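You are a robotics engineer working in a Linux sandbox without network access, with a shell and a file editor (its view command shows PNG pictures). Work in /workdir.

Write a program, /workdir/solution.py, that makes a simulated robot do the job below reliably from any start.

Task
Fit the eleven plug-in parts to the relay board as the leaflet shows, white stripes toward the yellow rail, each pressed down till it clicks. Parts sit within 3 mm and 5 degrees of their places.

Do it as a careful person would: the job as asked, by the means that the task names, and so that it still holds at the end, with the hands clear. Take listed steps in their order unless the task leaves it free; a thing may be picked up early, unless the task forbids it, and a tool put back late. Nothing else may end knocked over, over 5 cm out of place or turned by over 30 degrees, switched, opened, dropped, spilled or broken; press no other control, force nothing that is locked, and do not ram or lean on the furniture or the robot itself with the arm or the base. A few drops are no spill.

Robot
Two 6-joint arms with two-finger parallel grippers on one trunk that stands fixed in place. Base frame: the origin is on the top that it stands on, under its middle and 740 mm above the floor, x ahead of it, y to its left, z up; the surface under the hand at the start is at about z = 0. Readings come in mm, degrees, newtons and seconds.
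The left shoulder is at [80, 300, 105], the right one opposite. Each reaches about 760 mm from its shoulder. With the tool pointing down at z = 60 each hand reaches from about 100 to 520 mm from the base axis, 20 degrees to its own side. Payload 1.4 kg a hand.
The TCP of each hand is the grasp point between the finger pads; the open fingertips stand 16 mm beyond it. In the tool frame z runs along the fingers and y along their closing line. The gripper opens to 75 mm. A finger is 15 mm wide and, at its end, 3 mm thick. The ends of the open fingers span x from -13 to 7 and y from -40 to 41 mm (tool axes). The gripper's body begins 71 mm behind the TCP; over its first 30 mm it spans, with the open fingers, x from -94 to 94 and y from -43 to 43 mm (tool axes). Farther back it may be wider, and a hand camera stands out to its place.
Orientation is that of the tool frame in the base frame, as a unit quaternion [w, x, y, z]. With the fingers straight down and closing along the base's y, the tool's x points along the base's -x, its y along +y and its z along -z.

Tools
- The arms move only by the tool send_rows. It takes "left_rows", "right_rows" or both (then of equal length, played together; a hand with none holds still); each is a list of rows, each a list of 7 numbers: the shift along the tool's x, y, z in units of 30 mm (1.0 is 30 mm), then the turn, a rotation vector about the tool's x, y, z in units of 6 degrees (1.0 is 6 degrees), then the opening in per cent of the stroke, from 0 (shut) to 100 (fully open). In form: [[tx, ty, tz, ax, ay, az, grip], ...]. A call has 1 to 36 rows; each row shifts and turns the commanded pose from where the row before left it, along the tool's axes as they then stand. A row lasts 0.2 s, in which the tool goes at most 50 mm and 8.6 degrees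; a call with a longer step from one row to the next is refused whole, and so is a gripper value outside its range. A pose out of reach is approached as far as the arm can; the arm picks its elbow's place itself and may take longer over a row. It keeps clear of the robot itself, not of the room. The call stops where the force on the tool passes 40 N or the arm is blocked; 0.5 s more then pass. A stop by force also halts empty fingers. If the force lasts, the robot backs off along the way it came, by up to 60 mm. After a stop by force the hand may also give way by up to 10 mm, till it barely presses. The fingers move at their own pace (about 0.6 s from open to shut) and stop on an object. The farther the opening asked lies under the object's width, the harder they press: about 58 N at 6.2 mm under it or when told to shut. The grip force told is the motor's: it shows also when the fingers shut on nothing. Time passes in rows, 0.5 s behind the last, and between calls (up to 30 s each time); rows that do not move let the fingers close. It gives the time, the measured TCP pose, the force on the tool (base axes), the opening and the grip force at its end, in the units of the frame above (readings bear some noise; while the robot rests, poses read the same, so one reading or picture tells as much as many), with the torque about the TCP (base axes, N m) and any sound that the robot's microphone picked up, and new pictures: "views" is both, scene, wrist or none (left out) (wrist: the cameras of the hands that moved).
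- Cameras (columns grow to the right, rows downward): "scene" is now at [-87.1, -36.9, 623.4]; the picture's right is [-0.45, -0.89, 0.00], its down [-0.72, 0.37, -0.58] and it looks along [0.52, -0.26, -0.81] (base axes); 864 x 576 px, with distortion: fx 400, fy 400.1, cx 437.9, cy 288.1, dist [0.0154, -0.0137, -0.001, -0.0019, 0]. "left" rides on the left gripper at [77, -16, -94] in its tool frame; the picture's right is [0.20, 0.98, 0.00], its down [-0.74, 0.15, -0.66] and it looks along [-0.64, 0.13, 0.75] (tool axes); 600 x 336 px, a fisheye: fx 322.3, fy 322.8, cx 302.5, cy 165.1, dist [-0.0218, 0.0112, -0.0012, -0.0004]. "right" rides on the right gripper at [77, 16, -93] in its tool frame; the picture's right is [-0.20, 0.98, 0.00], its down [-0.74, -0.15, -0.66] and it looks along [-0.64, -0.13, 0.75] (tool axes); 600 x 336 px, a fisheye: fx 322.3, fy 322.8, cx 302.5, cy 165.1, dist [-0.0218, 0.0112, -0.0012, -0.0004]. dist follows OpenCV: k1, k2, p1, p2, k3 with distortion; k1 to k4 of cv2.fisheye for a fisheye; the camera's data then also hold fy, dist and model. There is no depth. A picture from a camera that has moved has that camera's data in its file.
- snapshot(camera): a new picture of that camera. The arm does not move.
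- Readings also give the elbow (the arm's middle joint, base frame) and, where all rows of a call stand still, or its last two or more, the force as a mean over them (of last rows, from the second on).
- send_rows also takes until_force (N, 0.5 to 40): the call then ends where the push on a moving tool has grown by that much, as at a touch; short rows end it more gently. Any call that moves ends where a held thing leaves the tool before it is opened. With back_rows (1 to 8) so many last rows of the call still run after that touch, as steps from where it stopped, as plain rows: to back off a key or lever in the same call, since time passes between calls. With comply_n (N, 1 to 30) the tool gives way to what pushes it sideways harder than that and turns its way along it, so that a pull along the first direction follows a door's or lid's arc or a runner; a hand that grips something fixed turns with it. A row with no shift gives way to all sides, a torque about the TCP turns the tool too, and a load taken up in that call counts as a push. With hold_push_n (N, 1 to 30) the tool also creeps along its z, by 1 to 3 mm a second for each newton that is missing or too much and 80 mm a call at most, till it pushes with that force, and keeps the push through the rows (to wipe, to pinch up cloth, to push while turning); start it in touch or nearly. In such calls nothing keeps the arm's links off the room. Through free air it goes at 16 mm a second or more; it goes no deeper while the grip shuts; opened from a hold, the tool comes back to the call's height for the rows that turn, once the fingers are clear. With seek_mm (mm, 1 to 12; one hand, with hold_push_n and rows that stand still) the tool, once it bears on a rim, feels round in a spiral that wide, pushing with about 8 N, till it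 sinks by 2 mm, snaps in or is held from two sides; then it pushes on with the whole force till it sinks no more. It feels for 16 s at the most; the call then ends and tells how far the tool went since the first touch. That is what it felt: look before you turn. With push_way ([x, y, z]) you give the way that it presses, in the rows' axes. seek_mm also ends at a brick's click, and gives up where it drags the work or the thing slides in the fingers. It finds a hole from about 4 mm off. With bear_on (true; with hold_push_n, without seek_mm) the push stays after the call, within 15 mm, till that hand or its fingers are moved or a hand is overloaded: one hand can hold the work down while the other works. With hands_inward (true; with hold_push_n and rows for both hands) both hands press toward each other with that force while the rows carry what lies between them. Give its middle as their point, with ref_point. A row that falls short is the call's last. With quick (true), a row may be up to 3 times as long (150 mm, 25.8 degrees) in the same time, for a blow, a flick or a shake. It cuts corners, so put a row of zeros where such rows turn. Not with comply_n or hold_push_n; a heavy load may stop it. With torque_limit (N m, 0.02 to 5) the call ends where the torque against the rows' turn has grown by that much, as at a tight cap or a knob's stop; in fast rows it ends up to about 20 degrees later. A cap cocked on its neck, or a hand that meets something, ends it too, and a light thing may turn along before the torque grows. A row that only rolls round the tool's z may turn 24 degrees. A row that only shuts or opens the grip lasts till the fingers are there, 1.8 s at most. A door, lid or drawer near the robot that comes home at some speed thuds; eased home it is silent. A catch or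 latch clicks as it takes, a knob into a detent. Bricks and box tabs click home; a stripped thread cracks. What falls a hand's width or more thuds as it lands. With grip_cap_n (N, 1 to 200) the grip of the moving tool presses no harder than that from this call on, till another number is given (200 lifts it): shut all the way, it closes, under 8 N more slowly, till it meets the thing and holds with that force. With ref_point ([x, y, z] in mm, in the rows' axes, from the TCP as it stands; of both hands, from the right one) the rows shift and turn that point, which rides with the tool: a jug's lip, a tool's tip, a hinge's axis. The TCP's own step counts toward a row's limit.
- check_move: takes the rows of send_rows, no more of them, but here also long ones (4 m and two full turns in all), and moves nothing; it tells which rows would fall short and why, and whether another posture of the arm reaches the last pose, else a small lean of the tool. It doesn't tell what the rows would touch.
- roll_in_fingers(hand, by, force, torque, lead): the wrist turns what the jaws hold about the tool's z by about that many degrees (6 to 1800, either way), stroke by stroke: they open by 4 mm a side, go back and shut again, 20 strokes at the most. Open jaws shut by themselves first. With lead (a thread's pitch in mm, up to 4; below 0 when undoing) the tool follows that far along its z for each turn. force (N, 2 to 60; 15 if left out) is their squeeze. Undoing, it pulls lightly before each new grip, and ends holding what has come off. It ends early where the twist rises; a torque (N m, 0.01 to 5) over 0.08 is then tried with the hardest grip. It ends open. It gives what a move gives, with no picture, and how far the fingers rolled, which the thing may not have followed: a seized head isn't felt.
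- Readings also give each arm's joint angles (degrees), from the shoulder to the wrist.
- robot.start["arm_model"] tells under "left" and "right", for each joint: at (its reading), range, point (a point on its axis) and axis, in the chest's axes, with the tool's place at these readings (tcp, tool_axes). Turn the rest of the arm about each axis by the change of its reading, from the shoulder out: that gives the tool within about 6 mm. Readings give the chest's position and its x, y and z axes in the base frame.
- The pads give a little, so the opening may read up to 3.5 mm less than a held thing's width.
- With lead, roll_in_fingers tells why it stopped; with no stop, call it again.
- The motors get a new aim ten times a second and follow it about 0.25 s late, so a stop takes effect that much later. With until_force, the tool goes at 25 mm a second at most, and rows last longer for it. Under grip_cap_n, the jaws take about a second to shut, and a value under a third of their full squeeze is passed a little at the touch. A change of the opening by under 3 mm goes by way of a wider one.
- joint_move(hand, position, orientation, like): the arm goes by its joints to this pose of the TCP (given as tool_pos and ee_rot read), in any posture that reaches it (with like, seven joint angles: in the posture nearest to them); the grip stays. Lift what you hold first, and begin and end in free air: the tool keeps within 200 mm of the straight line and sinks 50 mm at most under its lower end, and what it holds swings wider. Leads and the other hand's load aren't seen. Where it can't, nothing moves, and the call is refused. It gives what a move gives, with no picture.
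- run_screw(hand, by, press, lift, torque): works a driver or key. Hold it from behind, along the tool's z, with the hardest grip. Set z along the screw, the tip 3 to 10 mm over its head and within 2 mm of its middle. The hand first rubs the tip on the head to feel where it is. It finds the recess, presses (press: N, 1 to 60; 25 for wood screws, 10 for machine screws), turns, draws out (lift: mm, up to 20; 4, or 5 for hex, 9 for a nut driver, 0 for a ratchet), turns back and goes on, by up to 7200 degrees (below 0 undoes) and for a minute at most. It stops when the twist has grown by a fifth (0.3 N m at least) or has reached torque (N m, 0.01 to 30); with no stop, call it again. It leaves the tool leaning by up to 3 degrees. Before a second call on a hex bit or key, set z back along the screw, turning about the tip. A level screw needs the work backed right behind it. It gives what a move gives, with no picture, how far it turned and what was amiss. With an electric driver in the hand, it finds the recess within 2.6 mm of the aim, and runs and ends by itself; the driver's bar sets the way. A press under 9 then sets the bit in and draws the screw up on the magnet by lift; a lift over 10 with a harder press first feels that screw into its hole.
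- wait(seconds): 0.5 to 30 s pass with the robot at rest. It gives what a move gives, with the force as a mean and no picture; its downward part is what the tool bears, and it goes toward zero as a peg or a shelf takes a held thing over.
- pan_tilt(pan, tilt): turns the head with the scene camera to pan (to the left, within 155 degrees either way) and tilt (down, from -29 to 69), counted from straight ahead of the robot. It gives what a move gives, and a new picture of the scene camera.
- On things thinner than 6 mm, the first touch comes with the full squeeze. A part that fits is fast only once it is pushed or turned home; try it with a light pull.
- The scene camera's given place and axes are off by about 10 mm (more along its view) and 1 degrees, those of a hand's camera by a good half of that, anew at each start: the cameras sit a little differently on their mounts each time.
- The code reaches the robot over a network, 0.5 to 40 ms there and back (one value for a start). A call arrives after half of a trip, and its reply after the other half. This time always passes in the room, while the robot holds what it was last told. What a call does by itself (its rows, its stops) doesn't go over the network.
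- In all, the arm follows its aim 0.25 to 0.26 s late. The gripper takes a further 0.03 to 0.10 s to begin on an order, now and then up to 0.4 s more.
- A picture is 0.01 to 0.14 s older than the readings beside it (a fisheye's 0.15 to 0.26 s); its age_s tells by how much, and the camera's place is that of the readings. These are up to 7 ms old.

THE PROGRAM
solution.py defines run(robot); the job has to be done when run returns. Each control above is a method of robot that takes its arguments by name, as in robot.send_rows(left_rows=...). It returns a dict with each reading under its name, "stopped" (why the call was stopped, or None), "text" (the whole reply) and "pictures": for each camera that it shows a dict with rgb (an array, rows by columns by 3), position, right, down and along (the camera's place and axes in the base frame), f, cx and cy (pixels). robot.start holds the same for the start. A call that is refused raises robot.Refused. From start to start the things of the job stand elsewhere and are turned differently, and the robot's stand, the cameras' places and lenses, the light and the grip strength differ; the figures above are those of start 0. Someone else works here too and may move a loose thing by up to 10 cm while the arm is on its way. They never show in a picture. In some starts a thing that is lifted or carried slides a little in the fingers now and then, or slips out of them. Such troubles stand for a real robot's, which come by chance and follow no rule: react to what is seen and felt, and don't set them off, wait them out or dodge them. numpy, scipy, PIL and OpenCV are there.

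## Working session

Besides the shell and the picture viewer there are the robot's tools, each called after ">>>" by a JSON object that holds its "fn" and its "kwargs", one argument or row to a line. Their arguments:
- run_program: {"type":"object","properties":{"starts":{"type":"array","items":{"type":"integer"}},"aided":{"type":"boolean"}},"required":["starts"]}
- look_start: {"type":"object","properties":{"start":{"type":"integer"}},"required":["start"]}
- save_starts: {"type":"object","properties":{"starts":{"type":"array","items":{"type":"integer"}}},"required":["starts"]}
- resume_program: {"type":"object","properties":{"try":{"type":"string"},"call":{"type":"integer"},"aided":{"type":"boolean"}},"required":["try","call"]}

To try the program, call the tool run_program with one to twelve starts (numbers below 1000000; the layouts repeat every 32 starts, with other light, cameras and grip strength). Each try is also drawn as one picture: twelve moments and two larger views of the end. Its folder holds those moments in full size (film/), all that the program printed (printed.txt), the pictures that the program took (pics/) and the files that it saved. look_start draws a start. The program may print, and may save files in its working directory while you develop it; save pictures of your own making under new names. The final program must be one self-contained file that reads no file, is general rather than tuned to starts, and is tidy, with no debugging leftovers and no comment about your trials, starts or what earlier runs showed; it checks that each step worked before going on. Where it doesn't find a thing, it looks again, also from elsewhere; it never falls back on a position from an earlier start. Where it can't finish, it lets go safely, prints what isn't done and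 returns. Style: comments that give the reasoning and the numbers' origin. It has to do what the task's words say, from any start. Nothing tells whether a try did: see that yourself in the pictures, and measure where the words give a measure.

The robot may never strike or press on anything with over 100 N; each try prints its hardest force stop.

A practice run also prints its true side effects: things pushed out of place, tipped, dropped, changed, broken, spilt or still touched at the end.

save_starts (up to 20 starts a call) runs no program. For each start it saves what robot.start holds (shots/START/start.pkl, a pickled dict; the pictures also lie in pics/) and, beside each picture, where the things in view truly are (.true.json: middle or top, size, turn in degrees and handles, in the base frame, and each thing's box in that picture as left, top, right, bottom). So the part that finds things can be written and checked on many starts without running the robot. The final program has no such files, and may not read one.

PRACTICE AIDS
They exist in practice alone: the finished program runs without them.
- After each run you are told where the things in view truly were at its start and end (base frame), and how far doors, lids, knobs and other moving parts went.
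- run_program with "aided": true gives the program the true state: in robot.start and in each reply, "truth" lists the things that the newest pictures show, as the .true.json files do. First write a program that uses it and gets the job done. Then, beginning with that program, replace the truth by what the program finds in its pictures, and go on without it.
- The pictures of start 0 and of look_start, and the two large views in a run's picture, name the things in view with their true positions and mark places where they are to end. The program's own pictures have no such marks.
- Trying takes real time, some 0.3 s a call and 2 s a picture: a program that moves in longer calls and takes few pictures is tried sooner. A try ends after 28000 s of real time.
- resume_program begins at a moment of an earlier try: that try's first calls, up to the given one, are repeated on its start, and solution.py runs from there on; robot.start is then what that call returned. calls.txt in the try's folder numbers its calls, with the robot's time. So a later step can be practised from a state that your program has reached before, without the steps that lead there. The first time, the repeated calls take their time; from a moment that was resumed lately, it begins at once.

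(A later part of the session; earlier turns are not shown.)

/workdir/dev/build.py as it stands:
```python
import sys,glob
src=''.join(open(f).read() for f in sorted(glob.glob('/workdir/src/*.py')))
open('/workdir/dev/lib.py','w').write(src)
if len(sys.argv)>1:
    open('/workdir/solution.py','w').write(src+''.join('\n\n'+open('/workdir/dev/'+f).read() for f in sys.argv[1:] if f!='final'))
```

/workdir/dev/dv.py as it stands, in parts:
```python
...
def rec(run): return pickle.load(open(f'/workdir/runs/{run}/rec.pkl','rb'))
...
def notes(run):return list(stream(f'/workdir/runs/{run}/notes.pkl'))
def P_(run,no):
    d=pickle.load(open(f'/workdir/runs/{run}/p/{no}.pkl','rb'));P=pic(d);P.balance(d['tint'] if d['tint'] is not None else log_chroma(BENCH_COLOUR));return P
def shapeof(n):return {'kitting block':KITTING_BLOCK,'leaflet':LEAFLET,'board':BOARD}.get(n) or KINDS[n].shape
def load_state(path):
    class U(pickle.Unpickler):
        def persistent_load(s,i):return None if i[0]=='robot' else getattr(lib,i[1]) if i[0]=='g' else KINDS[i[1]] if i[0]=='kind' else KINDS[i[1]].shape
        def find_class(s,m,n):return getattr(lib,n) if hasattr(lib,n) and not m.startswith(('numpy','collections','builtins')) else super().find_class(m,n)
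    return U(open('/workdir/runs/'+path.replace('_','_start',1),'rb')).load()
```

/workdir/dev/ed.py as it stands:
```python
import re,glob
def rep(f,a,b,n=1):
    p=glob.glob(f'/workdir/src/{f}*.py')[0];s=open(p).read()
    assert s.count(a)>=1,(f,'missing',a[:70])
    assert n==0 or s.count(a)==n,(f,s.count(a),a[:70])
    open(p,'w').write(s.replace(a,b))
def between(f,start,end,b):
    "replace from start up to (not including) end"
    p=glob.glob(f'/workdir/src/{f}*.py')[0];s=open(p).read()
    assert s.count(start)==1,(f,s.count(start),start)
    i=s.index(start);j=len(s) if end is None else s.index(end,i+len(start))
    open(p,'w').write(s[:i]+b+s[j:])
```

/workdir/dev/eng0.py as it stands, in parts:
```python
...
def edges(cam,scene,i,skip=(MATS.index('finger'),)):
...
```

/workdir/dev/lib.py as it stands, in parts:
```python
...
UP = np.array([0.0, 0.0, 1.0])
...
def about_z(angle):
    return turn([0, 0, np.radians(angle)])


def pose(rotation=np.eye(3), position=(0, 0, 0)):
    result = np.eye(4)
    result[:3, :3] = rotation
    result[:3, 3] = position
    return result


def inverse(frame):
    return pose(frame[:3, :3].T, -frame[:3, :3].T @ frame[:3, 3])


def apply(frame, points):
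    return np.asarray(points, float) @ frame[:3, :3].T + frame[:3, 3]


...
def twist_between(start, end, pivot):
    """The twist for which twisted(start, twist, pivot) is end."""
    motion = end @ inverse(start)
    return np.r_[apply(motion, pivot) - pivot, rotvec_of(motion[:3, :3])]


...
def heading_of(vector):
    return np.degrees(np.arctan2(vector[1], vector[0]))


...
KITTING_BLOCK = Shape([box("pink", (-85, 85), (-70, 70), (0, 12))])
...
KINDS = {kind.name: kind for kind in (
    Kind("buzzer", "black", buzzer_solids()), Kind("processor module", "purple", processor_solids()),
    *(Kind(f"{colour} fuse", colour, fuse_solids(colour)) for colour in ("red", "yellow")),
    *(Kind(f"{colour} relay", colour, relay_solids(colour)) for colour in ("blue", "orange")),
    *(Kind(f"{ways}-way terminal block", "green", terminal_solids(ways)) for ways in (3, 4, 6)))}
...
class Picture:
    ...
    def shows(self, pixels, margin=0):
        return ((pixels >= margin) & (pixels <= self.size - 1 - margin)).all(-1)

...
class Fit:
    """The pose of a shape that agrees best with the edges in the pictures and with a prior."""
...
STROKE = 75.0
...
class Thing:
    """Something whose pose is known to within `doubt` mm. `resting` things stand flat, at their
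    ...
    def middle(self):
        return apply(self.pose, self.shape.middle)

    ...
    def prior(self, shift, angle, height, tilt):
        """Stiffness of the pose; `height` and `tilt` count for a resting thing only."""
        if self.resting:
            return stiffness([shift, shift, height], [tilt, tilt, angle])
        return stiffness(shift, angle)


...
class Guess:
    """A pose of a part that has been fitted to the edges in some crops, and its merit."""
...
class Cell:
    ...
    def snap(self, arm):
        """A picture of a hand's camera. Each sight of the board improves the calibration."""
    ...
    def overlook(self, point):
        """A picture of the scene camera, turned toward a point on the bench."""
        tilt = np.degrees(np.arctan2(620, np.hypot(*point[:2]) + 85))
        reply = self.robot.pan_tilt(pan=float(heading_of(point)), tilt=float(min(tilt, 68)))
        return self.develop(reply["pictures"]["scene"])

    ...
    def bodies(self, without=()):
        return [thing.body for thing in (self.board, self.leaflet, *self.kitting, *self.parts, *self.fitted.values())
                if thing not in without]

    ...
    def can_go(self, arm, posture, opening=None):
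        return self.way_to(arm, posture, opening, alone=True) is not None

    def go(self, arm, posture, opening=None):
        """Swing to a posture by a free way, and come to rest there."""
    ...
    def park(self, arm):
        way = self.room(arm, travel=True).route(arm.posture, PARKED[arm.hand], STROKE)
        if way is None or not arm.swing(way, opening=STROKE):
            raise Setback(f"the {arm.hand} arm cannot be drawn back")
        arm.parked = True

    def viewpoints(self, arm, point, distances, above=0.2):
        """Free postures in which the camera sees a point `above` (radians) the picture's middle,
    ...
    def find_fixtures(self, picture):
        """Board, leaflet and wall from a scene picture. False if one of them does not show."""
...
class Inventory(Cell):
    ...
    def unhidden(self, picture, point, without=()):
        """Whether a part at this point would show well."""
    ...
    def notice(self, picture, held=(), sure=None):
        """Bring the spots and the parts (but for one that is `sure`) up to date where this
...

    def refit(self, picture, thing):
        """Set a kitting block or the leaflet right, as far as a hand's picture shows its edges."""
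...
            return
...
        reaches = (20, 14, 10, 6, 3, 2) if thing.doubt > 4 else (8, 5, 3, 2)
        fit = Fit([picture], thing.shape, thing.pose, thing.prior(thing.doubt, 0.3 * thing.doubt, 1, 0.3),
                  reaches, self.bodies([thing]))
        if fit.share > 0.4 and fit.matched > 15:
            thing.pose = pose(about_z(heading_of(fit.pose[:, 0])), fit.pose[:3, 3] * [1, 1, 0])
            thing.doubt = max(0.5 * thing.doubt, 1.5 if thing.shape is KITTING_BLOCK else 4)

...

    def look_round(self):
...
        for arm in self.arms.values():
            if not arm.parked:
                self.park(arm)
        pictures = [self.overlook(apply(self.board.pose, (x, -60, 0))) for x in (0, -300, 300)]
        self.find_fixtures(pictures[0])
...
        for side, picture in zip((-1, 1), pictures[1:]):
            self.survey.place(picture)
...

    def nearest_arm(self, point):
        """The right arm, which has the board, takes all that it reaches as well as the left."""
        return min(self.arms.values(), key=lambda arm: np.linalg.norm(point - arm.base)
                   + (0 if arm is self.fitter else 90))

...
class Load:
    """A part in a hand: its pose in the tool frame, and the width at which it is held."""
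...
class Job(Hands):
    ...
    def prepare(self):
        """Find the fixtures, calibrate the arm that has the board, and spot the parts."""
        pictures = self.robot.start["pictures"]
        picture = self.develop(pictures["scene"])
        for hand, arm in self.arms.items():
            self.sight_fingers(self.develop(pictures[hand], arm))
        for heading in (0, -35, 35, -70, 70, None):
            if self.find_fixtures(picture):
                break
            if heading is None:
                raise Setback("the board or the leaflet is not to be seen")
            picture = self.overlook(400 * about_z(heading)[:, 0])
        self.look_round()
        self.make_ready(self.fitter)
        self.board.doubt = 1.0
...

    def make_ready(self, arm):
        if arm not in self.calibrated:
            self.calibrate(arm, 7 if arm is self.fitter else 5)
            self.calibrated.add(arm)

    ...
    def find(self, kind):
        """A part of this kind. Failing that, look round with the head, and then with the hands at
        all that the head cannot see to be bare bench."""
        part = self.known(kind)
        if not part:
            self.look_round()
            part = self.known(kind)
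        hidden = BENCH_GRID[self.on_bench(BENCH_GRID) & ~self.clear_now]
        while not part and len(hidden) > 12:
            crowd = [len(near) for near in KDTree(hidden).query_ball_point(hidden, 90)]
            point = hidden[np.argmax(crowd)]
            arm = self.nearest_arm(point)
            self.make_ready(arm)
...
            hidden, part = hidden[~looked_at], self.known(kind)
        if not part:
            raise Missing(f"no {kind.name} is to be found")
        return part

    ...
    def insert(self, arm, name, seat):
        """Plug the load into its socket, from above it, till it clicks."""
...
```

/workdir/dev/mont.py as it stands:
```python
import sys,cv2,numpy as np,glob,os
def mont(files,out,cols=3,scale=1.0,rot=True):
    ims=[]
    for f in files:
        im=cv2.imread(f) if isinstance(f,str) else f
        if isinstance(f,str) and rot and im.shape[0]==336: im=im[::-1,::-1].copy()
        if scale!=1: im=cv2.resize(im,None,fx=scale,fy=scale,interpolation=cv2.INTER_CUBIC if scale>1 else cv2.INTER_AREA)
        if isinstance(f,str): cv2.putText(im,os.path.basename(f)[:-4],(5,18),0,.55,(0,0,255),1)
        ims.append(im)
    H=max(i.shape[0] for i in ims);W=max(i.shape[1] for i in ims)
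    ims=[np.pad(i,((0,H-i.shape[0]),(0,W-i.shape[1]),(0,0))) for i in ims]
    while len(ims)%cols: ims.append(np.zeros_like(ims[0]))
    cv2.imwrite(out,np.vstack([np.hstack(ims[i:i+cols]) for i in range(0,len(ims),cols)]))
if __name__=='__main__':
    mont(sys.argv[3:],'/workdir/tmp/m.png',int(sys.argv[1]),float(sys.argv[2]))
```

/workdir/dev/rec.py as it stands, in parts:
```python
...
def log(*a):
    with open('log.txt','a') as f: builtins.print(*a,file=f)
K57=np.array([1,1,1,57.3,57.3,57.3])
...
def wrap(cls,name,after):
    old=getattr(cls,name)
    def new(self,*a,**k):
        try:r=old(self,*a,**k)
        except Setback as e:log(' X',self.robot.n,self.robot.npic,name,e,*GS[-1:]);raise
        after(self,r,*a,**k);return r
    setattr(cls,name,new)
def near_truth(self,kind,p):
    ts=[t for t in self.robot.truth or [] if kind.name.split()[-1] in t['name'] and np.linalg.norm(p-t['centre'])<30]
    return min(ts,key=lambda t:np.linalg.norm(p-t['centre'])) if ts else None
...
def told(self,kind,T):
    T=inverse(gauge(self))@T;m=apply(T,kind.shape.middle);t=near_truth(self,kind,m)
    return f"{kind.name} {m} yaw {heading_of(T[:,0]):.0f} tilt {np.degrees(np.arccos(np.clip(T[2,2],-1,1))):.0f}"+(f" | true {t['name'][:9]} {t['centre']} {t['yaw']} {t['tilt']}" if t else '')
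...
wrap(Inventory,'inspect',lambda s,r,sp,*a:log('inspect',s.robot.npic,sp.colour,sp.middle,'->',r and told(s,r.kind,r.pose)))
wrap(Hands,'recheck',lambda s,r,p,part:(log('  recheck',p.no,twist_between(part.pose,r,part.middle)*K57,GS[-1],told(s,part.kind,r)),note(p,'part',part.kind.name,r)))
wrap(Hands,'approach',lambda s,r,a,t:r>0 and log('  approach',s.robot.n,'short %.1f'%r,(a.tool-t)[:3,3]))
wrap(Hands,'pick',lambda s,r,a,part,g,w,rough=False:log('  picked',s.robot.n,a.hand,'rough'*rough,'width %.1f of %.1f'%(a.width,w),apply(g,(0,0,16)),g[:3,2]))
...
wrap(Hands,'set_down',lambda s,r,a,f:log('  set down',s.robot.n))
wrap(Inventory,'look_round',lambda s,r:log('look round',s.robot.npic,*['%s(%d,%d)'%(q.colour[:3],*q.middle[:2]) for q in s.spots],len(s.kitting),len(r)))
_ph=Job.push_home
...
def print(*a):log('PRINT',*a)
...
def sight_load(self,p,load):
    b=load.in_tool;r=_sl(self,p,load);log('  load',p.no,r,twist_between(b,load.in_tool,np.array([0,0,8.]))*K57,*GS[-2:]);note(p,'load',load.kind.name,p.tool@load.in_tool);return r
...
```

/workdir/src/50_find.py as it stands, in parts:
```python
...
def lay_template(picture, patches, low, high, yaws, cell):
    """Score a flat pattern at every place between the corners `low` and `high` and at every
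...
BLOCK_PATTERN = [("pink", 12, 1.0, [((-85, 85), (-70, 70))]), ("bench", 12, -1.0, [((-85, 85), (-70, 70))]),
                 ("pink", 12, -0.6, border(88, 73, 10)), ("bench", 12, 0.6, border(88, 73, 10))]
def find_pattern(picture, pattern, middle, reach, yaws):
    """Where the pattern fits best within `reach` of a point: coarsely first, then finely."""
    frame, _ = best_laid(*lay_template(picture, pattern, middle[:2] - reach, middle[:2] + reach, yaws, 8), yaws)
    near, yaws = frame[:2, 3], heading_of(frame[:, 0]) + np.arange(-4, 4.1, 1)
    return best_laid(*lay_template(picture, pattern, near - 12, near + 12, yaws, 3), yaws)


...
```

```bash
cd /workdir; export OMP_NUM_THREADS=1 OPENBLAS_NUM_THREADS=1
python3 - <<'E'
import sys;sys.path.insert(0,'dev')
from ed import *
between('64','    def refit(self','    def nearest_arm','''    def refit(self, picture, thing):
        """Set a kitting block or the leaflet right, as far as a hand's picture shows its edges."""
        if thing.block().distance(picture.eye) > 300:
            return
        if thing.shape is KITTING_BLOCK:
            self.seek_block(picture, thing, 110)
        reaches = (20, 14, 10, 6, 3, 2) if thing.doubt > 4 else (8, 5, 3, 2)
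        fit = Fit([picture], thing.shape, thing.pose, thing.prior(thing.doubt, 0.3 * thing.doubt, 1, 0.3),
                  reaches, self.bodies([thing]))
        if fit.share > 0.4 and fit.matched > 15:
            thing.pose = pose(about_z(heading_of(fit.pose[:, 0])), fit.pose[:3, 3] * [1, 1, 0])
            thing.doubt = max(0.5 * thing.doubt, 1.5 if thing.shape is KITTING_BLOCK else 4)

    def seek_block(self, picture, block, reach):
        """Move a kitting block to where the picture clearly suits it better. Gives the score
        there: 1.5 if all of the block shows."""
        place, yaw = block.pose[:2, 3], heading_of(block.pose[:, 0])
        here = lay_template(picture, BLOCK_PATTERN, place - 9, place + 9, [yaw], 3)[0].max()
        frame, score = find_pattern(picture, BLOCK_PATTERN, place, reach, yaw + np.arange(-90, 90, 7.5))
        if score > max(here + 0.1, 0.55):
            block.pose, block.doubt = frame, 10
        return score

    def look_round(self):
        """Draw the arms back and look over the whole bench with the head. Gives the kitting
        blocks that did not show well."""
        for arm in self.arms.values():
            if not arm.parked:
                self.park(arm)
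        pictures = [self.overlook(apply(self.board.pose, (x, -60, 0))) for x in (0, -300, 300)]
        self.find_fixtures(pictures[0])
        unclear = []
        for side, picture in zip((-1, 1), pictures[1:]):
            self.survey.place(picture)
            beside = self.board.pose @ pose(position=(300 * side, 0, 0))
            known = [block for block in self.kitting if np.linalg.norm(block.middle - beside[:3, 3]) < 300]
            block = known[0] if known else Thing("kitting block", KITTING_BLOCK, beside, doubt=10)
            score = self.seek_block(picture, block, 200)
            if score > 0.4 and not known:
                self.kitting.append(block)
            if 0.4 < score < 1.35 and block.doubt > 4:
                unclear.append(block)
        self.clear_now = np.any([picture.bare for picture in pictures], 0)
        for picture in pictures:
            self.notice(picture)
        return unclear

    def look_down(self, arm, point):
        """Take note of what a hand's camera sees round a point, from as steeply as it can."""
        postures, toward, merit = self.viewpoints(arm, point + 12 * UP, (220, 280), 0.2)
        for choice in np.argsort(-150 * toward[:, 2] - merit)[:5]:
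            if self.can_go(arm, postures[choice], STROKE):
                self.go(arm, postures[choice], STROKE)
                picture = self.snap(arm)
                self.notice(picture)
                return picture
        return None

''')
between('82','            arm = self.nearest_arm(point)\n            postures, toward','            hidden, part = hidden','''            arm = self.nearest_arm(point)
            self.make_ready(arm)
            picture = self.look_down(arm, point)
            distances = np.linalg.norm(hidden - point, axis=1)
            looked_at = np.array([distance < 60 or distance < 130 and bool(picture and self.unhidden(picture, other + 12 * UP))
                                  for other, distance in zip(hidden, distances)])
''')
rep('82','''        self.board.doubt = 1.0
        self.look_round()
''','''        self.board.doubt = 1.0
        for block in self.look_round():
            self.look_down(self.fitter, block.middle)
''')
# fitted parts and logs
p='dev/rec.py';s=open(p).read()
s=s.replace('''    m=apply(T,kind.shape.middle);t=near_truth(self,kind,m)
    return f"{kind.name} {m} yaw''','''    T=inverse(self.survey.arms['right'].stand*0+gauge(self))@T;m=apply(T,kind.shape.middle);t=near_truth(self,kind,m)
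    return f"{kind.name} {m} yaw''').replace("self.survey.arms['right'].stand*0+","")
s=s.replace('''def told(self''','''FAM=[(335,-300,-90),(335,-200,-90),(449.1,-201.5,-45),(378.3,-201.5,-45),(378.3,-130.8,-45),(378.3,-272.2,-45)]
def gauge(self):
    f=min(FAM,key=lambda f:np.linalg.norm(self.board.pose[:2,3]-f[:2]));return self.board.pose@inverse(pose(about_z(f[2]),(*f[:2],0)))
def told(self''')
s=s.replace("wrap(Hands,'approach',lambda s,r,a,t:r and log(","wrap(Hands,'approach',lambda s,r,a,t:r>0 and log(")
s=s.replace("wrap(Cell,'sight_board',lambda s,f,p,*a:(log('board',p.no,p.camera,'FAIL' if f is None else '%.2f %d strain %.1f'%(f.share,f.matched,s.survey.strains[-1]))))",
"wrap(Cell,'calibrate',lambda s,r,a,n:log('calibrated',a.hand,r,'pic',s.robot.npic,np.round(s.survey.strains[-r:]),s.survey.stands[a.hand]*K57,a.errors[0]))")
s=s.replace("log('look round',s.robot.npic,[(q.colour,*map(int,q.middle[:2])) for q in s.spots],len(s.kitting))","log('look round',s.robot.npic,*['%s(%d,%d)'%(q.colour[:3],*q.middle[:2]) for q in s.spots],len(s.kitting),len(r))")
open(p,'w').write(s)
E
python3 dev/build.py rec.py
cat > tmp/t4.py <<'E'
import sys;sys.path.insert(0,'/workdir/dev')
from dv import *
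# replay load sightings and kitting refits of a run
run='015_start17';N=notes(run);c,_=load_state('015_17/state545.pkl');prev=None
c.kitting=[Thing('k',KITTING_BLOCK,T,doubt=10) for n,T in P_(run,17).things if n=='kitting block']
t0=time.time()
for no in (19,26,27,28,53,57):
    P=P_(run,no);c.parts=[];c.fitted={};c.board.pose=P.board
    for b in c.kitting:c.refit(P,b)
    L=inverse(c.board.pose)@c.kitting[1].pose;print(no,L[:2,3],heading_of(L[:,0]),c.kitting[1].doubt,'%.1fs'%(time.time()-t0))
GS=[];_G=Guess.__init__
def G(s,*a,**k):_G(s,*a,**k);GS.append('%.2f/%.2f/%.0f'%(s.filled,s.fit.share,s.merit))
Guess.__init__=G
for no,p,tool,what,kn,T in N:
    if what!='load':prev=None;continue
    P=P_(run,no);c.board.pose=P.board;c.kitting=[];c.parts=[Thing(n,shapeof(n),F) for n,F in P.things if n!='leaflet']
    start=prev if prev is not None else inverse(tool)@T
    l=Load(KINDS[kn],start,20);r=c.sight_load(P,l);prev=l.in_tool
    print(no,kn[:10],r,(twist_between(start,l.in_tool,np.array([0,0,8.]))*[1,1,1,57,57,57]).round(1),*GS[-2:])
E
python3 tmp/t4.py
```

```text
19 [233.08 -14.61] 76.49285818726922 10 0.3s
26 [270.79 -11.64] 0.21407241400784294 5.0 0.4s
27 [271.   -10.73] -0.1840355426073574 2.5 0.6s
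28 [271.   -10.73] -0.1840355426073574 2.5 0.7s
53 [270.64 -10.15] 0.06398236802042415 1.5 0.8s
57 [259.02  -2.74] 90.06825000078967 5.0 1.0s
20 buzzer True [-0.1 -0.   0.1 -0.3 -0.1 -0. ] 0.98/0.85/764 0.99/0.85/764
21 buzzer True [ 0.3 -0.1 -0.1 -0.1 -0.6 -0.1] 0.91/0.82/706 0.92/0.87/715
22 buzzer True [ 0.2  0.  -0.1 -0.  -0.4 -0.2] 0.91/0.85/690 0.91/0.87/691
30 processor  True [ 0.1  0.  -0.2 -0.1 -0.2 -0.1] 0.73/0.51/927 0.73/0.51/935
31 processor  True [-0.2  0.1 -0.5 -0.3  3.4  0.8] 0.73/0.47/901 0.69/0.42/882
32 processor  True [ 0.2  0.  -0.4  0.  -0.1 -0.3] 0.72/0.46/892 0.70/0.45/886
50 red fuse True [ 0.1  0.  -0.1  0.1  0.1 -0.1] 0.84/0.76/363 0.85/0.70/354
51 red fuse True [ 0.6 -0.1 -0.6 -0.2  0.4  0.1] 0.91/0.75/393 0.73/0.47/365
52 red fuse True [ 0.4 -0.2 -0.6 -0.2  0.4 -0.1] 0.91/0.82/397 0.74/0.51/365
56 yellow fus True [-0.3  0.1  0.6 -0.1 -0.2 -0. ] 0.92/0.60/694 0.87/0.52/663
57 yellow fus True [-0.3 -0.2  0.5 -0.3 -0.6 -0.2] 0.92/0.61/702 0.92/0.62/698
66 yellow fus True [ 0.3  0.  -0.4  0.  -1.3  0.1] 0.93/0.57/722 0.95/0.55/725
67 yellow fus True [ 0.4  0.2 -0.5  0.3 -1.2 -0.1] 0.33/0.54/313 0.63/0.51/327
74 yellow fus True [ 0.4  0.  -0.4  0.1 -1.8  0.1] 0.86/0.83/824 0.86/0.86/835
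75 yellow fus True [ 0.3 -0.  -0.3  0.1 -0.2 -0.2] 0.92/0.62/835 0.79/0.27/771
76 yellow fus True [ 0.2  0.  -0.2  0.1  0.2 -0. ] 0.92/0.75/862 0.91/0.72/849
84 blue relay True [-0.1 -0.   0.1  0.   0.1  0. ] 0.85/0.62/1055 0.85/0.62/1055
85 blue relay True [ 0.9  0.2 -0.7  0.2 -1.1  0.2] 0.92/0.79/1192 0.92/0.82/1206
86 blue relay True [ 0.1 -0.  -0.1 -0.  -0.1  0. ] 0.92/0.78/1172 0.92/0.78/1172
91 orange rel True [-0.2 -0.   0.4  0.1 -0.1  0. ] 0.90/0.80/1149 0.90/0.82/1171
92 orange rel True [ 0.6  0.1 -0.9 -0.  -0.   0.4] 0.93/0.86/1240 0.93/0.87/1242
93 orange rel True [ 0.3  0.  -0.6 -0.1 -0.1  0. ] 0.94/0.88/1240 0.94/0.88/1239
97 orange rel True [ 0.1  0.  -0.1 -0.5 -0.2 -0.3] 0.89/0.72/1147 0.85/0.48/1017
98 orange rel True [ 0.1  0.  -0.1 -0.5  0.4 -0.2] 0.93/0.60/1155 0.92/0.67/1179
99 orange rel True [-0.3 -0.1 -0.4  0.2  0.3 -0.5] 0.94/0.66/834 0.75/0.14/732
104 orange rel True [-0.2 -0.   0.4 -0.   0.2  0.1] 0.90/0.79/1164 0.90/0.79/1163
105 orange rel True [ 0.9  0.2 -0.4  0.1 -1.1  0.3] 1.03/0.82/946 1.02/0.82/958
106 orange rel True [ 0.4  0.  -0.8  0.  -0.4 -0.1] 0.96/0.85/1119 0.96/0.85/1123
117 blue relay True [ 0.4  0.1 -0.6 -0.  -0.3 -0.1] 0.76/0.75/922 0.75/0.75/922
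118 blue relay True [ 0.6  0.2 -0.8  0.1 -0.1  0.2] 0.97/0.65/1100 0.94/0.70/1105
119 blue relay True [ 0.5  0.1 -0.8  0.1 -0.4  0. ] 0.95/0.72/1088 0.94/0.71/1087
133 3-way term True [ 0.2  0.  -0.3 -0.2 -0.1 -0.3] 0.71/0.57/293 0.70/0.57/293
134 3-way term True [-0.   0.1  0.2  0.2  1.7 -0.2] 1.13/0.60/164 1.12/0.59/164
135 3-way term True [ 0.1  0.  -0.3  0.  -0.1 -0. ] 1.09/0.65/118 1.08/0.66/118
137 6-way term True [-0.2 -0.   0.3 -0.  -0.   0. ] 0.78/0.59/499 0.78/0.59/500
138 6-way term True [-0.1  0.   0.3 -0.   0.5 -0.3] 1.16/0.41/125 1.38/0.36/148
142 6-way term True [ 0.2  0.  -0.3 -0.1 -0.1  0.1] 0.76/0.50/484 0.74/0.51/485
143 6-way term True [ 0.1  0.1 -0.3  0.1 -0.5 -0.2] 1.37/0.40/146 1.52/0.37/161
147 6-way term True [ 0.6  0.1 -0.9  0.  -0.4 -0. ] 0.68/0.60/641 0.66/0.60/639
148 6-way term True [ 0.2  0.1 -0.1  0.2  1.6  0.1] 1.02/0.62/367 1.03/0.63/369
149 6-way term True [ 0.1  0.  -0.2  0.2 -0.7  0.1] 1.33/0.73/313 1.33/0.72/313
151 4-way term True [ 0.1 -0.1 -0.1 -0.4 -0.5  0.1] 0.80/0.60/397 0.81/0.59/392
152 4-way term True [ 0.   0.1 -0.1 -0.3 -0.1 -0.1] 0.80/0.50/399 0.81/0.54/403
159 4-way term True [ 0.3  0.  -0.3  0.  -0.4 -0. ] 0.49/0.39/243 0.49/0.41/248
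163 4-way term True [ 0.  -0.  -0.1  0.1 -0.1 -0. ] 0.70/0.43/343 0.69/0.43/341
164 4-way term True [ 0.   0.1 -0.1 -0.4 -0.4  0.1] 0.76/0.34/82 0.92/0.25/97
168 4-way term True [ 0.3  0.1 -0.3  0.3 -0.1  0.2] 0.68/0.65/350 0.68/0.65/352
169 4-way term True [ 0.3  0.1 -0.2 -0.1  1.3  0.1] 2.61/0.71/281 2.60/0.73/281
170 4-way term True [ 0.1  0.  -0.1 -0.   0.  -0. ] 2.48/0.70/261 2.49/0.72/262
```

```bash
cd /workdir; ls; ls dev src runs | head -100; wc -l src/*
```

```text
dev
pics
runs
shots
solution.py
src
start0
tmp
dev:
ba2.py
ba_board.py
ba_fing.py
ba_parts.py
base0.py
build.py
ds.py
dv.py
ed.py
eng0.py
exp1.py
exp2.py
exp3.py
exp4.py
exp5.py
exp6.py
exp7.py
exp8.py
exp9.py
fake.py
kfit.py
lag.py
lib.py
mont.py
plans.py
rec.py
replay8.py
see.py
sfit.py
sights.py
smoke.py

runs:
002_start1
004_start0
005_start0
006_start0
007_start3
007_start7
008_start1
008_start18
008_start2
008_start21
008_start31
008_start6
009_start0
009_start7
009_start9
010_start7
010_start9
011_start0
011_start17
012_start0
013_start0
014_start18
014_start21
014_start29
014_start30
015_start1
015_start17

src:
10_geometry.py
20_models.py
22_parts.py
30_picture.py
40_arm.py
44_survey.py
46_room.py
50_find.py
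52_locate.py
54_spot.py
60_cell.py
64_inventory.py
70_grasp.py
72_rough.py
74_plan.py
78_hands.py
82_job.py
   204 src/10_geometry.py
    71 src/20_models.py
   122 src/22_parts.py
   220 src/30_picture.py
   235 src/40_arm.py
   138 src/44_survey.py
   173 src/46_room.py
   133 src/50_find.py
   184 src/52_locate.py
    59 src/54_spot.py
   287 src/60_cell.py
   196 src/64_inventory.py
   118 src/70_grasp.py
    97 src/72_rough.py
    65 src/74_plan.py
   192 src/78_hands.py
   250 src/82_job.py
  2744 total
```

```bash
cd /workdir; cat src/10_geometry* src/20_models* src/22_parts*
```

```text
import collections
import copy
import functools
import heapq
import itertools

import cv2
import numpy as np
from scipy.linalg import block_diag
from scipy.spatial import ConvexHull, KDTree
from scipy.spatial.transform import Rotation

UP = np.array([0.0, 0.0, 1.0])


# ------------------------------------------------------------------------------ poses
# Lengths are in mm. A pose is a 4 x 4 matrix; angles are in degrees unless said otherwise.

def turn(rotvec):
    """Rotation matrix of a rotation vector in radians."""
    return cv2.Rodrigues(np.asarray(rotvec, float))[0]


def rotvec_of(rotation):
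    return Rotation.from_matrix(rotation).as_rotvec()


def angle_of(rotation):
    return np.degrees(np.arccos(np.clip((np.trace(rotation[:3, :3]) - 1) / 2, -1, 1)))


def about_x(angle):
    return turn([np.radians(angle), 0, 0])


def about_y(angle):
    return turn([0, np.radians(angle), 0])


def about_z(angle):
    return turn([0, 0, np.radians(angle)])


def pose(rotation=np.eye(3), position=(0, 0, 0)):
    result = np.eye(4)
    result[:3, :3] = rotation
    result[:3, 3] = position
    return result


def inverse(frame):
    return pose(frame[:3, :3].T, -frame[:3, :3].T @ frame[:3, 3])


def apply(frame, points):
    return np.asarray(points, float) @ frame[:3, :3].T + frame[:3, 3]


def shifted(frame, shift):
    return pose(frame[:3, :3], frame[:3, 3] + shift)


def twisted(frame, twist, pivot):
    """The frame shifted by twist[:3] and turned about the pivot by twist[3:] (radians)."""
    rotation = turn(twist[3:])
    return pose(rotation, pivot - rotation @ pivot + twist[:3]) @ frame


def twist_between(start, end, pivot):
    """The twist for which twisted(start, twist, pivot) is end."""
    motion = end @ inverse(start)
    return np.r_[apply(motion, pivot) - pivot, rotvec_of(motion[:3, :3])]


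def unit(vectors):
    vectors = np.asarray(vectors, float)
    return vectors / (np.linalg.norm(vectors, axis=-1, keepdims=True) + 1e-12)


def heading_of(vector):
    return np.degrees(np.arctan2(vector[1], vector[0]))


def wrapped(angle):
    return (angle + 180) % 360 - 180


def stiffness(shift, angle):
    """Information matrix of a twist, from its standard deviations in mm and degrees."""
    return np.diag(np.r_[np.ones(3) * shift, np.radians(np.ones(3) * angle)] ** -2.0)


# ----------------------------------------------------------------------------- shapes
# Colours of surfaces that face up, in pictures balanced so that the bench has BENCH_COLOUR.

BENCH_COLOUR = np.array([116.0, 134.0, 142.0])
MATERIALS = dict(
    bench=BENCH_COLOUR, pcb=(32, 100, 55), rail=(210, 170, 45), steel=(155, 152, 140),
    black=(40, 38, 38), beige=(195, 170, 140), header=(48, 118, 60), hole=(15, 15, 15),
    white=(220, 214, 200), orange=(220, 122, 45), blue=(80, 148, 208), red=(200, 42, 36),
    yellow=(220, 180, 32), purple=(110, 52, 135), green=(60, 148, 82), finger=(54, 53, 52),
    pink=(210, 148, 148), metal=(150, 148, 140), paper=(215, 210, 198), pins=(120, 125, 110))
MATERIAL = {name: index for index, name in enumerate(MATERIALS)}
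COLOURS = np.array(list(MATERIALS.values()), float)


def box(material, xs, ys, zs):
    return material, np.array(list(itertools.product(xs, ys, zs)), float)


def span(middle, half):
    return middle - half, middle + half


def cylinder(material, x, y, radius, zs, sides=12):
    angles = (np.arange(sides) + 0.5) * 2 * np.pi / sides
    return material, np.array([[x + radius * np.cos(a), y + radius * np.sin(a), z]
                               for a in angles for z in zs])


class Shape:
    """A union of convex solids, each given as (material, corner points)."""

    def __init__(self, solids, spacing=2.0):
        self.solids = solids
        self.corners = np.vstack([points for _, points in solids])
        planes, lines, count = [], [], 0
        for _, points in solids:
            facets = ConvexHull(points).equations
            repeated = np.tril(np.abs(facets[:, None] - facets).max(2) < 1e-4, -1).any(1)
            planes.append(facets[~repeated])
            touches = (np.abs(points @ planes[-1][:, :3].T + planes[-1][:, 3]) < 1e-4) * 1
            lines.append(count + np.argwhere(np.tril(touches @ touches.T >= 2, -1)))
            count += len(points)
        sizes = [len(faces) for faces in planes]
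        self.planes = np.vstack(planes)
        self.first = np.cumsum([0] + sizes[:-1])
        self.faces = self.first[:, None] + np.minimum(np.arange(max(sizes)),
                                                      np.array(sizes)[:, None] - 1)
        self.material = np.repeat([MATERIAL[name] for name, _ in solids], sizes)
        self.middles = np.array([(p.max(0) + p.min(0)) / 2 for _, p in solids])
        self.radii = np.array([np.linalg.norm(p - middle, axis=1).max() + 0.1
                               for (_, p), middle in zip(solids, self.middles)])
        self.low, self.high = self.corners.min(0), self.corners.max(0)
        self.middle = (self.low + self.high) / 2
        self.hull = self.corners[ConvexHull(self.corners).vertices]
        self._sample_edges(np.vstack(lines), spacing)

    def _sample_edges(self, lines, spacing):
        """Points along the edges; long edges get them up to three times as far apart."""
        lengths = np.linalg.norm(self.corners[lines[:, 1]] - self.corners[lines[:, 0]], axis=1)
        counts = (lengths / np.clip(lengths / 25, spacing, 3 * spacing)).astype(int)
        counts = np.where(lengths < 1.2, 0, np.maximum(counts, 1))
        ends = np.repeat(lines, counts, axis=0)
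        share = np.concatenate([(np.arange(n) + 0.5) / max(n, 1) for n in counts])[:, None]
        points = self.corners[ends[:, 0]] * (1 - share) + self.corners[ends[:, 1]] * share
        outside = self.distance(points) > -1e-3
        self.edge_ends, self.edge_share = ends[outside], share[outside]
        self.edge_points = points[outside]
        self.edge_ways = unit(self.corners[ends[:, 1]] - self.corners[ends[:, 0]])[outside]

    def distance(self, points):
        """Distance of points from the shape (a lower bound); negative inside."""
        heights = self.planes[:, :3] @ points.T + self.planes[:, 3:]
        return heights[self.faces].max(1).min(0)

    def cast(self, origin, rays):
        """Depth and face of the first hit of each ray; inf and -1 where it misses."""
        depth, face = np.full(len(rays), np.inf), np.full(len(rays), -1)
        toward = self.middles - origin
        ray, solid = np.nonzero(np.maximum(rays @ toward.T, 0) ** 2
                                > (toward ** 2).sum(1) - self.radii ** 2)
        if len(ray):
            heights = self.planes[:, :3] @ origin + self.planes[:, 3]
            planes = self.faces[solid]
            slope = np.einsum("ijk,ik->ij", self.planes[planes, :3], rays[ray]) + 1e-12
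            reach = -heights[planes] / slope
            entries = np.where(slope < 0, reach, -np.inf)
            entry = entries.max(1)
            hits = np.flatnonzero((entry > 0) & (entry < np.where(slope > 0, reach, np.inf).min(1)))
            hits = hits[np.argsort(-entry[hits])]
            depth[ray[hits]] = entry[hits]
            face[ray[hits]] = planes[hits, entries[hits].argmax(1)]
        return depth, face


def cast(bodies, origin, rays):
    """Depth, body index, material and normal of what the rays meet among (shape, pose) pairs."""
    depth, body = np.full(len(rays), 1e5), np.full(len(rays), -1)
    material, normal = np.full(len(rays), MATERIAL["bench"]), np.tile(UP, (len(rays), 1))
    for index, (shape, frame) in enumerate(bodies):
        rotation = frame[:3, :3]
        reach, face = shape.cast((origin - frame[:3, 3]) @ rotation, rays @ rotation)
        nearer = np.flatnonzero(reach < depth)
        depth[nearer], body[nearer] = reach[nearer], index
        material[nearer] = shape.material[face[nearer]]
        normal[nearer] = shape.planes[face[nearer], :3] @ rotation.T
    return depth, body, material, normal


def shaded(material, normal):
    """Expected colour: the light comes from above, upright faces get about 0.62 of it."""
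    return COLOURS[material] * (0.62 + 0.38 * np.clip(normal[:, 2:], -0.3, 1))


# ------------------------------------------------------------------------ the hardware
# The measures below were taken from close pictures of the board, the parts and the fingers.
# Board frame: origin on the bench under the board's middle, x to the right when the yellow
# rail is in front, y away from the rail.

PCB_TOP = 24.0
# name: x, y, half width, half depth, rim above the PCB, material
SOCKETS = {
    "K1": (-84, 46, 12.7, 15.75, 15.4, "black"), "K2": (-34, 46, 12.7, 15.75, 15.4, "black"),
    "K3": (16, 46, 12.7, 15.75, 15.4, "black"), "K4": (66, 46, 12.7, 15.75, 15.4, "black"),
    "F1": (-84, -6, 16.7, 6.75, 15.4, "black"), "F2": (-28, -6, 16.7, 6.75, 15.4, "black"),
    "U1": (36, -6, 22.45, 14.95, 16.0, "beige"), "BZ1": (98, -12, 13.0, 16.45, 15.8, "beige"),
    "X1": (-84, -56, 10.0, 6.85, 9.0, "header"), "X2": (-24, -56, 17.5, 6.85, 9.0, "header"),
    "X3": (40, -56, 12.5, 6.85, 9.0, "header")}
SOCKET_FLOOR = PCB_TOP + 8.3
# The slots in the sockets' floors, by the socket's first letter: x, y, half length.
SLOTS = {"K": [(0, 9, 2.6), (-5.5, 1, 2.6), (5.5, 1, 2.6), (-5.5, -9, 2.6), (5.5, -9, 2.6)],
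         "F": [(-8, 0, 4.7), (8, 0, 4.7)], "U": [(0, 7.9, 8.1), (0, -7.9, 15.7)],
         "B": [(0, 7, 2.1), (-5, -6, 2.1), (5, -6, 2.1)], "X": []}


def board_base():
    """The fixture's plate, the PCB and the two rails."""
    return [box("steel", (-147, 147), (-90, 90), (0, 4)),
            box("pcb", (-124.6, 124.6), (-78, 78), (PCB_TOP - 1.6, PCB_TOP)),
            box("rail", (-125, 125), (-88, -78), (4, PCB_TOP + 0.4)),
            box("steel", (-125, 125), (78, 88), (4, PCB_TOP + 0.1))]


def socket_solids(name):
    """Four walls that slope inward at the top, a floor, and its slots."""
    x, y, wide, deep, rim, material = SOCKETS[name]
    profile = [(0, PCB_TOP), (0, PCB_TOP + rim), (2, PCB_TOP + rim - 3), (2, PCB_TOP)]
    solids = []
    for side in (-1, 1):
        for signs in ([(-1, side), (1, side)], [(side, -1), (side, 1)]):
            solids.append((material, np.array([[x + a * (wide - inset), y + b * (deep - inset), z]
                                               for a, b in signs for inset, z in profile])))
    if SLOTS[name[0]]:
        solids.append(box(material, span(x, wide - 2), span(y, deep - 2), (PCB_TOP, SOCKET_FLOOR)))
    return solids + [box("hole", span(x + a, half), span(y + b, 0.9),
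                         (SOCKET_FLOOR - 1, SOCKET_FLOOR + 0.05)) for a, b, half in SLOTS[name[0]]]


BOARD = Shape(board_base() + [s for name in SOCKETS for s in socket_solids(name)], 2.5)
# Boxes that hold all of the board: plate, PCB with rails, the two clamps, and the sockets.
BOARD_LIMITS = ([((-147, -90, -10), (147, 90, 4)), ((-125, -88, 0), (125, 88, PCB_TOP + 0.4)),
                 ((-143, -62, 0), (-118, -36, PCB_TOP + 8)), ((118, -62, 0), (143, -36, PCB_TOP + 8))]
                + [((x - wide, y - deep, 0), (x + wide, y + deep, PCB_TOP + rim))
                   for x, y, wide, deep, rim, _ in SOCKETS.values()])
KITTING_BLOCK = Shape([box("pink", (-85, 85), (-70, 70), (0, 12))])
# The leaflet is a card that leans back by 25 degrees from the front edge of its flat foot.
CARD = pose(about_x(-25), (0, -96.5, 0))
LEAFLET = Shape([("paper", apply(CARD, box("paper", (-210, 210), (0, 1), (0, 292))[1]))], 4)

# Tool frame: z along the fingers, y along their closing line, the camera on the +x side.
# Sections of a finger from its tip backward: z, back x, front x, inner y, outer y.
FINGER_SECTIONS = [(13.9, -6.6, 5.4, 0, 2.9), (-13.2, -29.6, 5.7, 0.8, 7.5),
                   (-50.8, -63.6, 5.8, 3.2, 23.2), (-64.3, -63.6, 4.9, 3.2, 24.1)]
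FINGERTIP = 16.0


@functools.lru_cache(None)
def finger_shape(opening):
    solids = []
    for side in (-1, 1):
        rings = [[[x, side * (y + opening / 2), z] for x in (back, front) for y in (inner, outer)]
                 for z, back, front, inner, outer in FINGER_SECTIONS]
        solids += [("finger", np.vstack(pair)) for pair in zip(rings, rings[1:])]
    return Shape(solids)

# Part frame: origin under the middle of the pins' ends, z up, the white stripe toward -y.
# The first solid of each part is its body, whose underside comes to rest in the socket.

def stripe(half, ys, z):
    return box("white", span(0, half), ys, (z - 0.5, z + 0.1))


def relay_solids(colour):
    return ([box(colour, span(0, 10.3), span(0, 13.5), (6.5, 38)), stripe(9.1, (-12.2, -7), 38)]
            + [box("metal", span(x, 2), span(y, 0.4), (0, 9)) for x, y, _ in SLOTS["K"]])


def fuse_solids(colour):
    return ([box(colour, span(0, 14.4), span(0, 3.85), (6.5, 24.8)),
             box(colour, span(0, 15), span(0, 4.7), (24.8, 28))]
            + [box("metal", span(x, 4.1), span(0, 0.4), (0, 9)) for x, _, _ in SLOTS["F"]])


def processor_solids():
    return ([box("purple", span(0, 20), span(0, 12.2), (6.75, 23.4)), stripe(18.1, (-12, -7.4), 23.4),
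             box("metal", span(0, 12), (-5.4, 9.5), (22.4, 26))]
            + [box("pins", span(x, half - 0.6), span(y, 0.4), (0, 7)) for x, y, half in SLOTS["U"]])


def buzzer_solids():
    return ([box("black", span(0, 10.3), span(0, 14), (7, 18.35)), stripe(9.15, (-12.9, -8.1), 18.35),
             cylinder("black", 0, 3.2, 9.86, (17.35, 31), 20)]
            + [box("metal", span(x, 1.3), span(y, 0.4), (0, 7)) for x, y, _ in SLOTS["B"]])


def terminal_solids(ways):
    half = 2.5 * ways
    solids = [box("green", span(0, half), span(0, 7.1), (9.9, 26)), stripe(half - 0.6, (-6.8, -2.55), 26),
              box("green", span(0, half), (-3.4, 5), (0, 9.9)), box("green", span(0, 1.1), (5, 6.75), (0, 9.9))]
    for x in 5 * np.arange(ways) - 2.5 * (ways - 1):
        solids += [box("hole", span(x, 1.5), (-7.2, -6), (12.5, 18.5)),
                   cylinder("pins", x, 2.8, 1.9, (25, 26.1), 6)]
    return solids


def spread_directions(count):
    heights = 1 - (2 * np.arange(count) + 1) / count
    angles = np.arange(count) * np.pi * (3 - 5 ** 0.5)
    rings = np.sqrt(1 - heights ** 2)
    return np.c_[rings * np.cos(angles), rings * np.sin(angles), heights]


def axes_along(direction):
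    """Some right-handed axes whose z is the given unit vector."""
    x = unit(np.cross([0.12, 0.99, 0.07], direction))
    return np.array([x, np.cross(direction, x), direction]).T


SIGHT_LINES = spread_directions(300)


# The ways in which a box can lie flat: on its foot, on its four sides, on its top.
LYING = np.array([np.eye(3), about_x(90), about_x(-90), about_y(90), about_y(-90), about_x(180)])


def turn_between(start, end):
    return Rotation.align_vectors([end], [start])[0].as_matrix()


class Kind:
    """A kind of part. A fuse has no stripe and fits either way round."""

    def __init__(self, name, colour, solids):
        self.name, self.colour, self.shape = name, colour, Shape(solids, 1.5)
        self.striped = any(material == "white" for material, _ in solids)

    def lying(self):
        """LYING for this part, each on the largest face of its hull that is nearly level then."""
        hull = ConvexHull(self.shape.hull)
        a, b, c = hull.points[hull.simplices.T]
        normals, areas = hull.equations[:, :3], np.linalg.norm(np.cross(b - a, c - a), axis=1)
        areas = (normals @ normals.T > 0.9999) @ areas
        return np.array([turn_between(way @ normals[np.argmax(areas * (normals @ way[2] < -0.99))], -UP) @ way
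                         for way in LYING])

    def aspects(self):
        """Along each of SIGHT_LINES: 400 evenly spread points that show, taken from the part's
        middle, their materials, and the area that they cover together (mm2)."""
        shape, distance = self.shape, 170
        spread = (np.arange(1, 801)[:, None] * [0.7548777, 0.5698403]) % 1
        points, materials, areas = [], [], []
        for line in SIGHT_LINES:
            axes, eye = axes_along(line), shape.middle - distance * line
            local = (shape.corners - eye) @ axes
            flat = local[:, :2] / local[:, 2:]
            rays = unit(np.c_[flat.min(0) + spread * np.ptp(flat, axis=0), np.ones(800)]) @ axes.T
            depth, face = shape.cast(eye, rays)
            hits = np.resize(np.flatnonzero(face >= 0), 400)
            points.append(eye + rays[hits] * depth[hits, None] - shape.middle)
            materials.append(shape.material[face[hits]])
            areas.append((face >= 0).mean() * np.ptp(flat, axis=0).prod() * distance ** 2)
        return np.array(points, np.float32), np.array(materials), np.array(areas)


KINDS = {kind.name: kind for kind in (
    Kind("buzzer", "black", buzzer_solids()), Kind("processor module", "purple", processor_solids()),
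    *(Kind(f"{colour} fuse", colour, fuse_solids(colour)) for colour in ("red", "yellow")),
    *(Kind(f"{colour} relay", colour, relay_solids(colour)) for colour in ("blue", "orange")),
    *(Kind(f"{ways}-way terminal block", "green", terminal_solids(ways)) for ways in (3, 4, 6)))}
# The leaflet's steps 2 to 5, in its order (step 1 shows the bare board).
STEPS = [{"BZ1": "buzzer", "U1": "processor module"},
         {"F1": "red fuse", "F2": "yellow fuse"},
         {"K1": "blue relay", "K2": "orange relay", "K3": "orange relay", "K4": "blue relay"},
         {"X1": "3-way terminal block", "X2": "6-way terminal block", "X3": "4-way terminal block"}]


def seat_of(name, kind):
    """A part's pose on the board when it is home in the named socket, and the height of the
    socket's rim in the part's frame."""
    x, y, _, _, rim, _ = SOCKETS[name]
    underside = kind.shape.solids[0][1][:, 2].min()
    # A terminal block sits on the rim, and its plug is 0.8 mm off its middle.
    place = (x, y - 0.8, PCB_TOP + rim - underside) if name[0] == "X" else (x, y, SOCKET_FLOOR - underside)
    return pose(position=place), PCB_TOP + rim - place[2]
```

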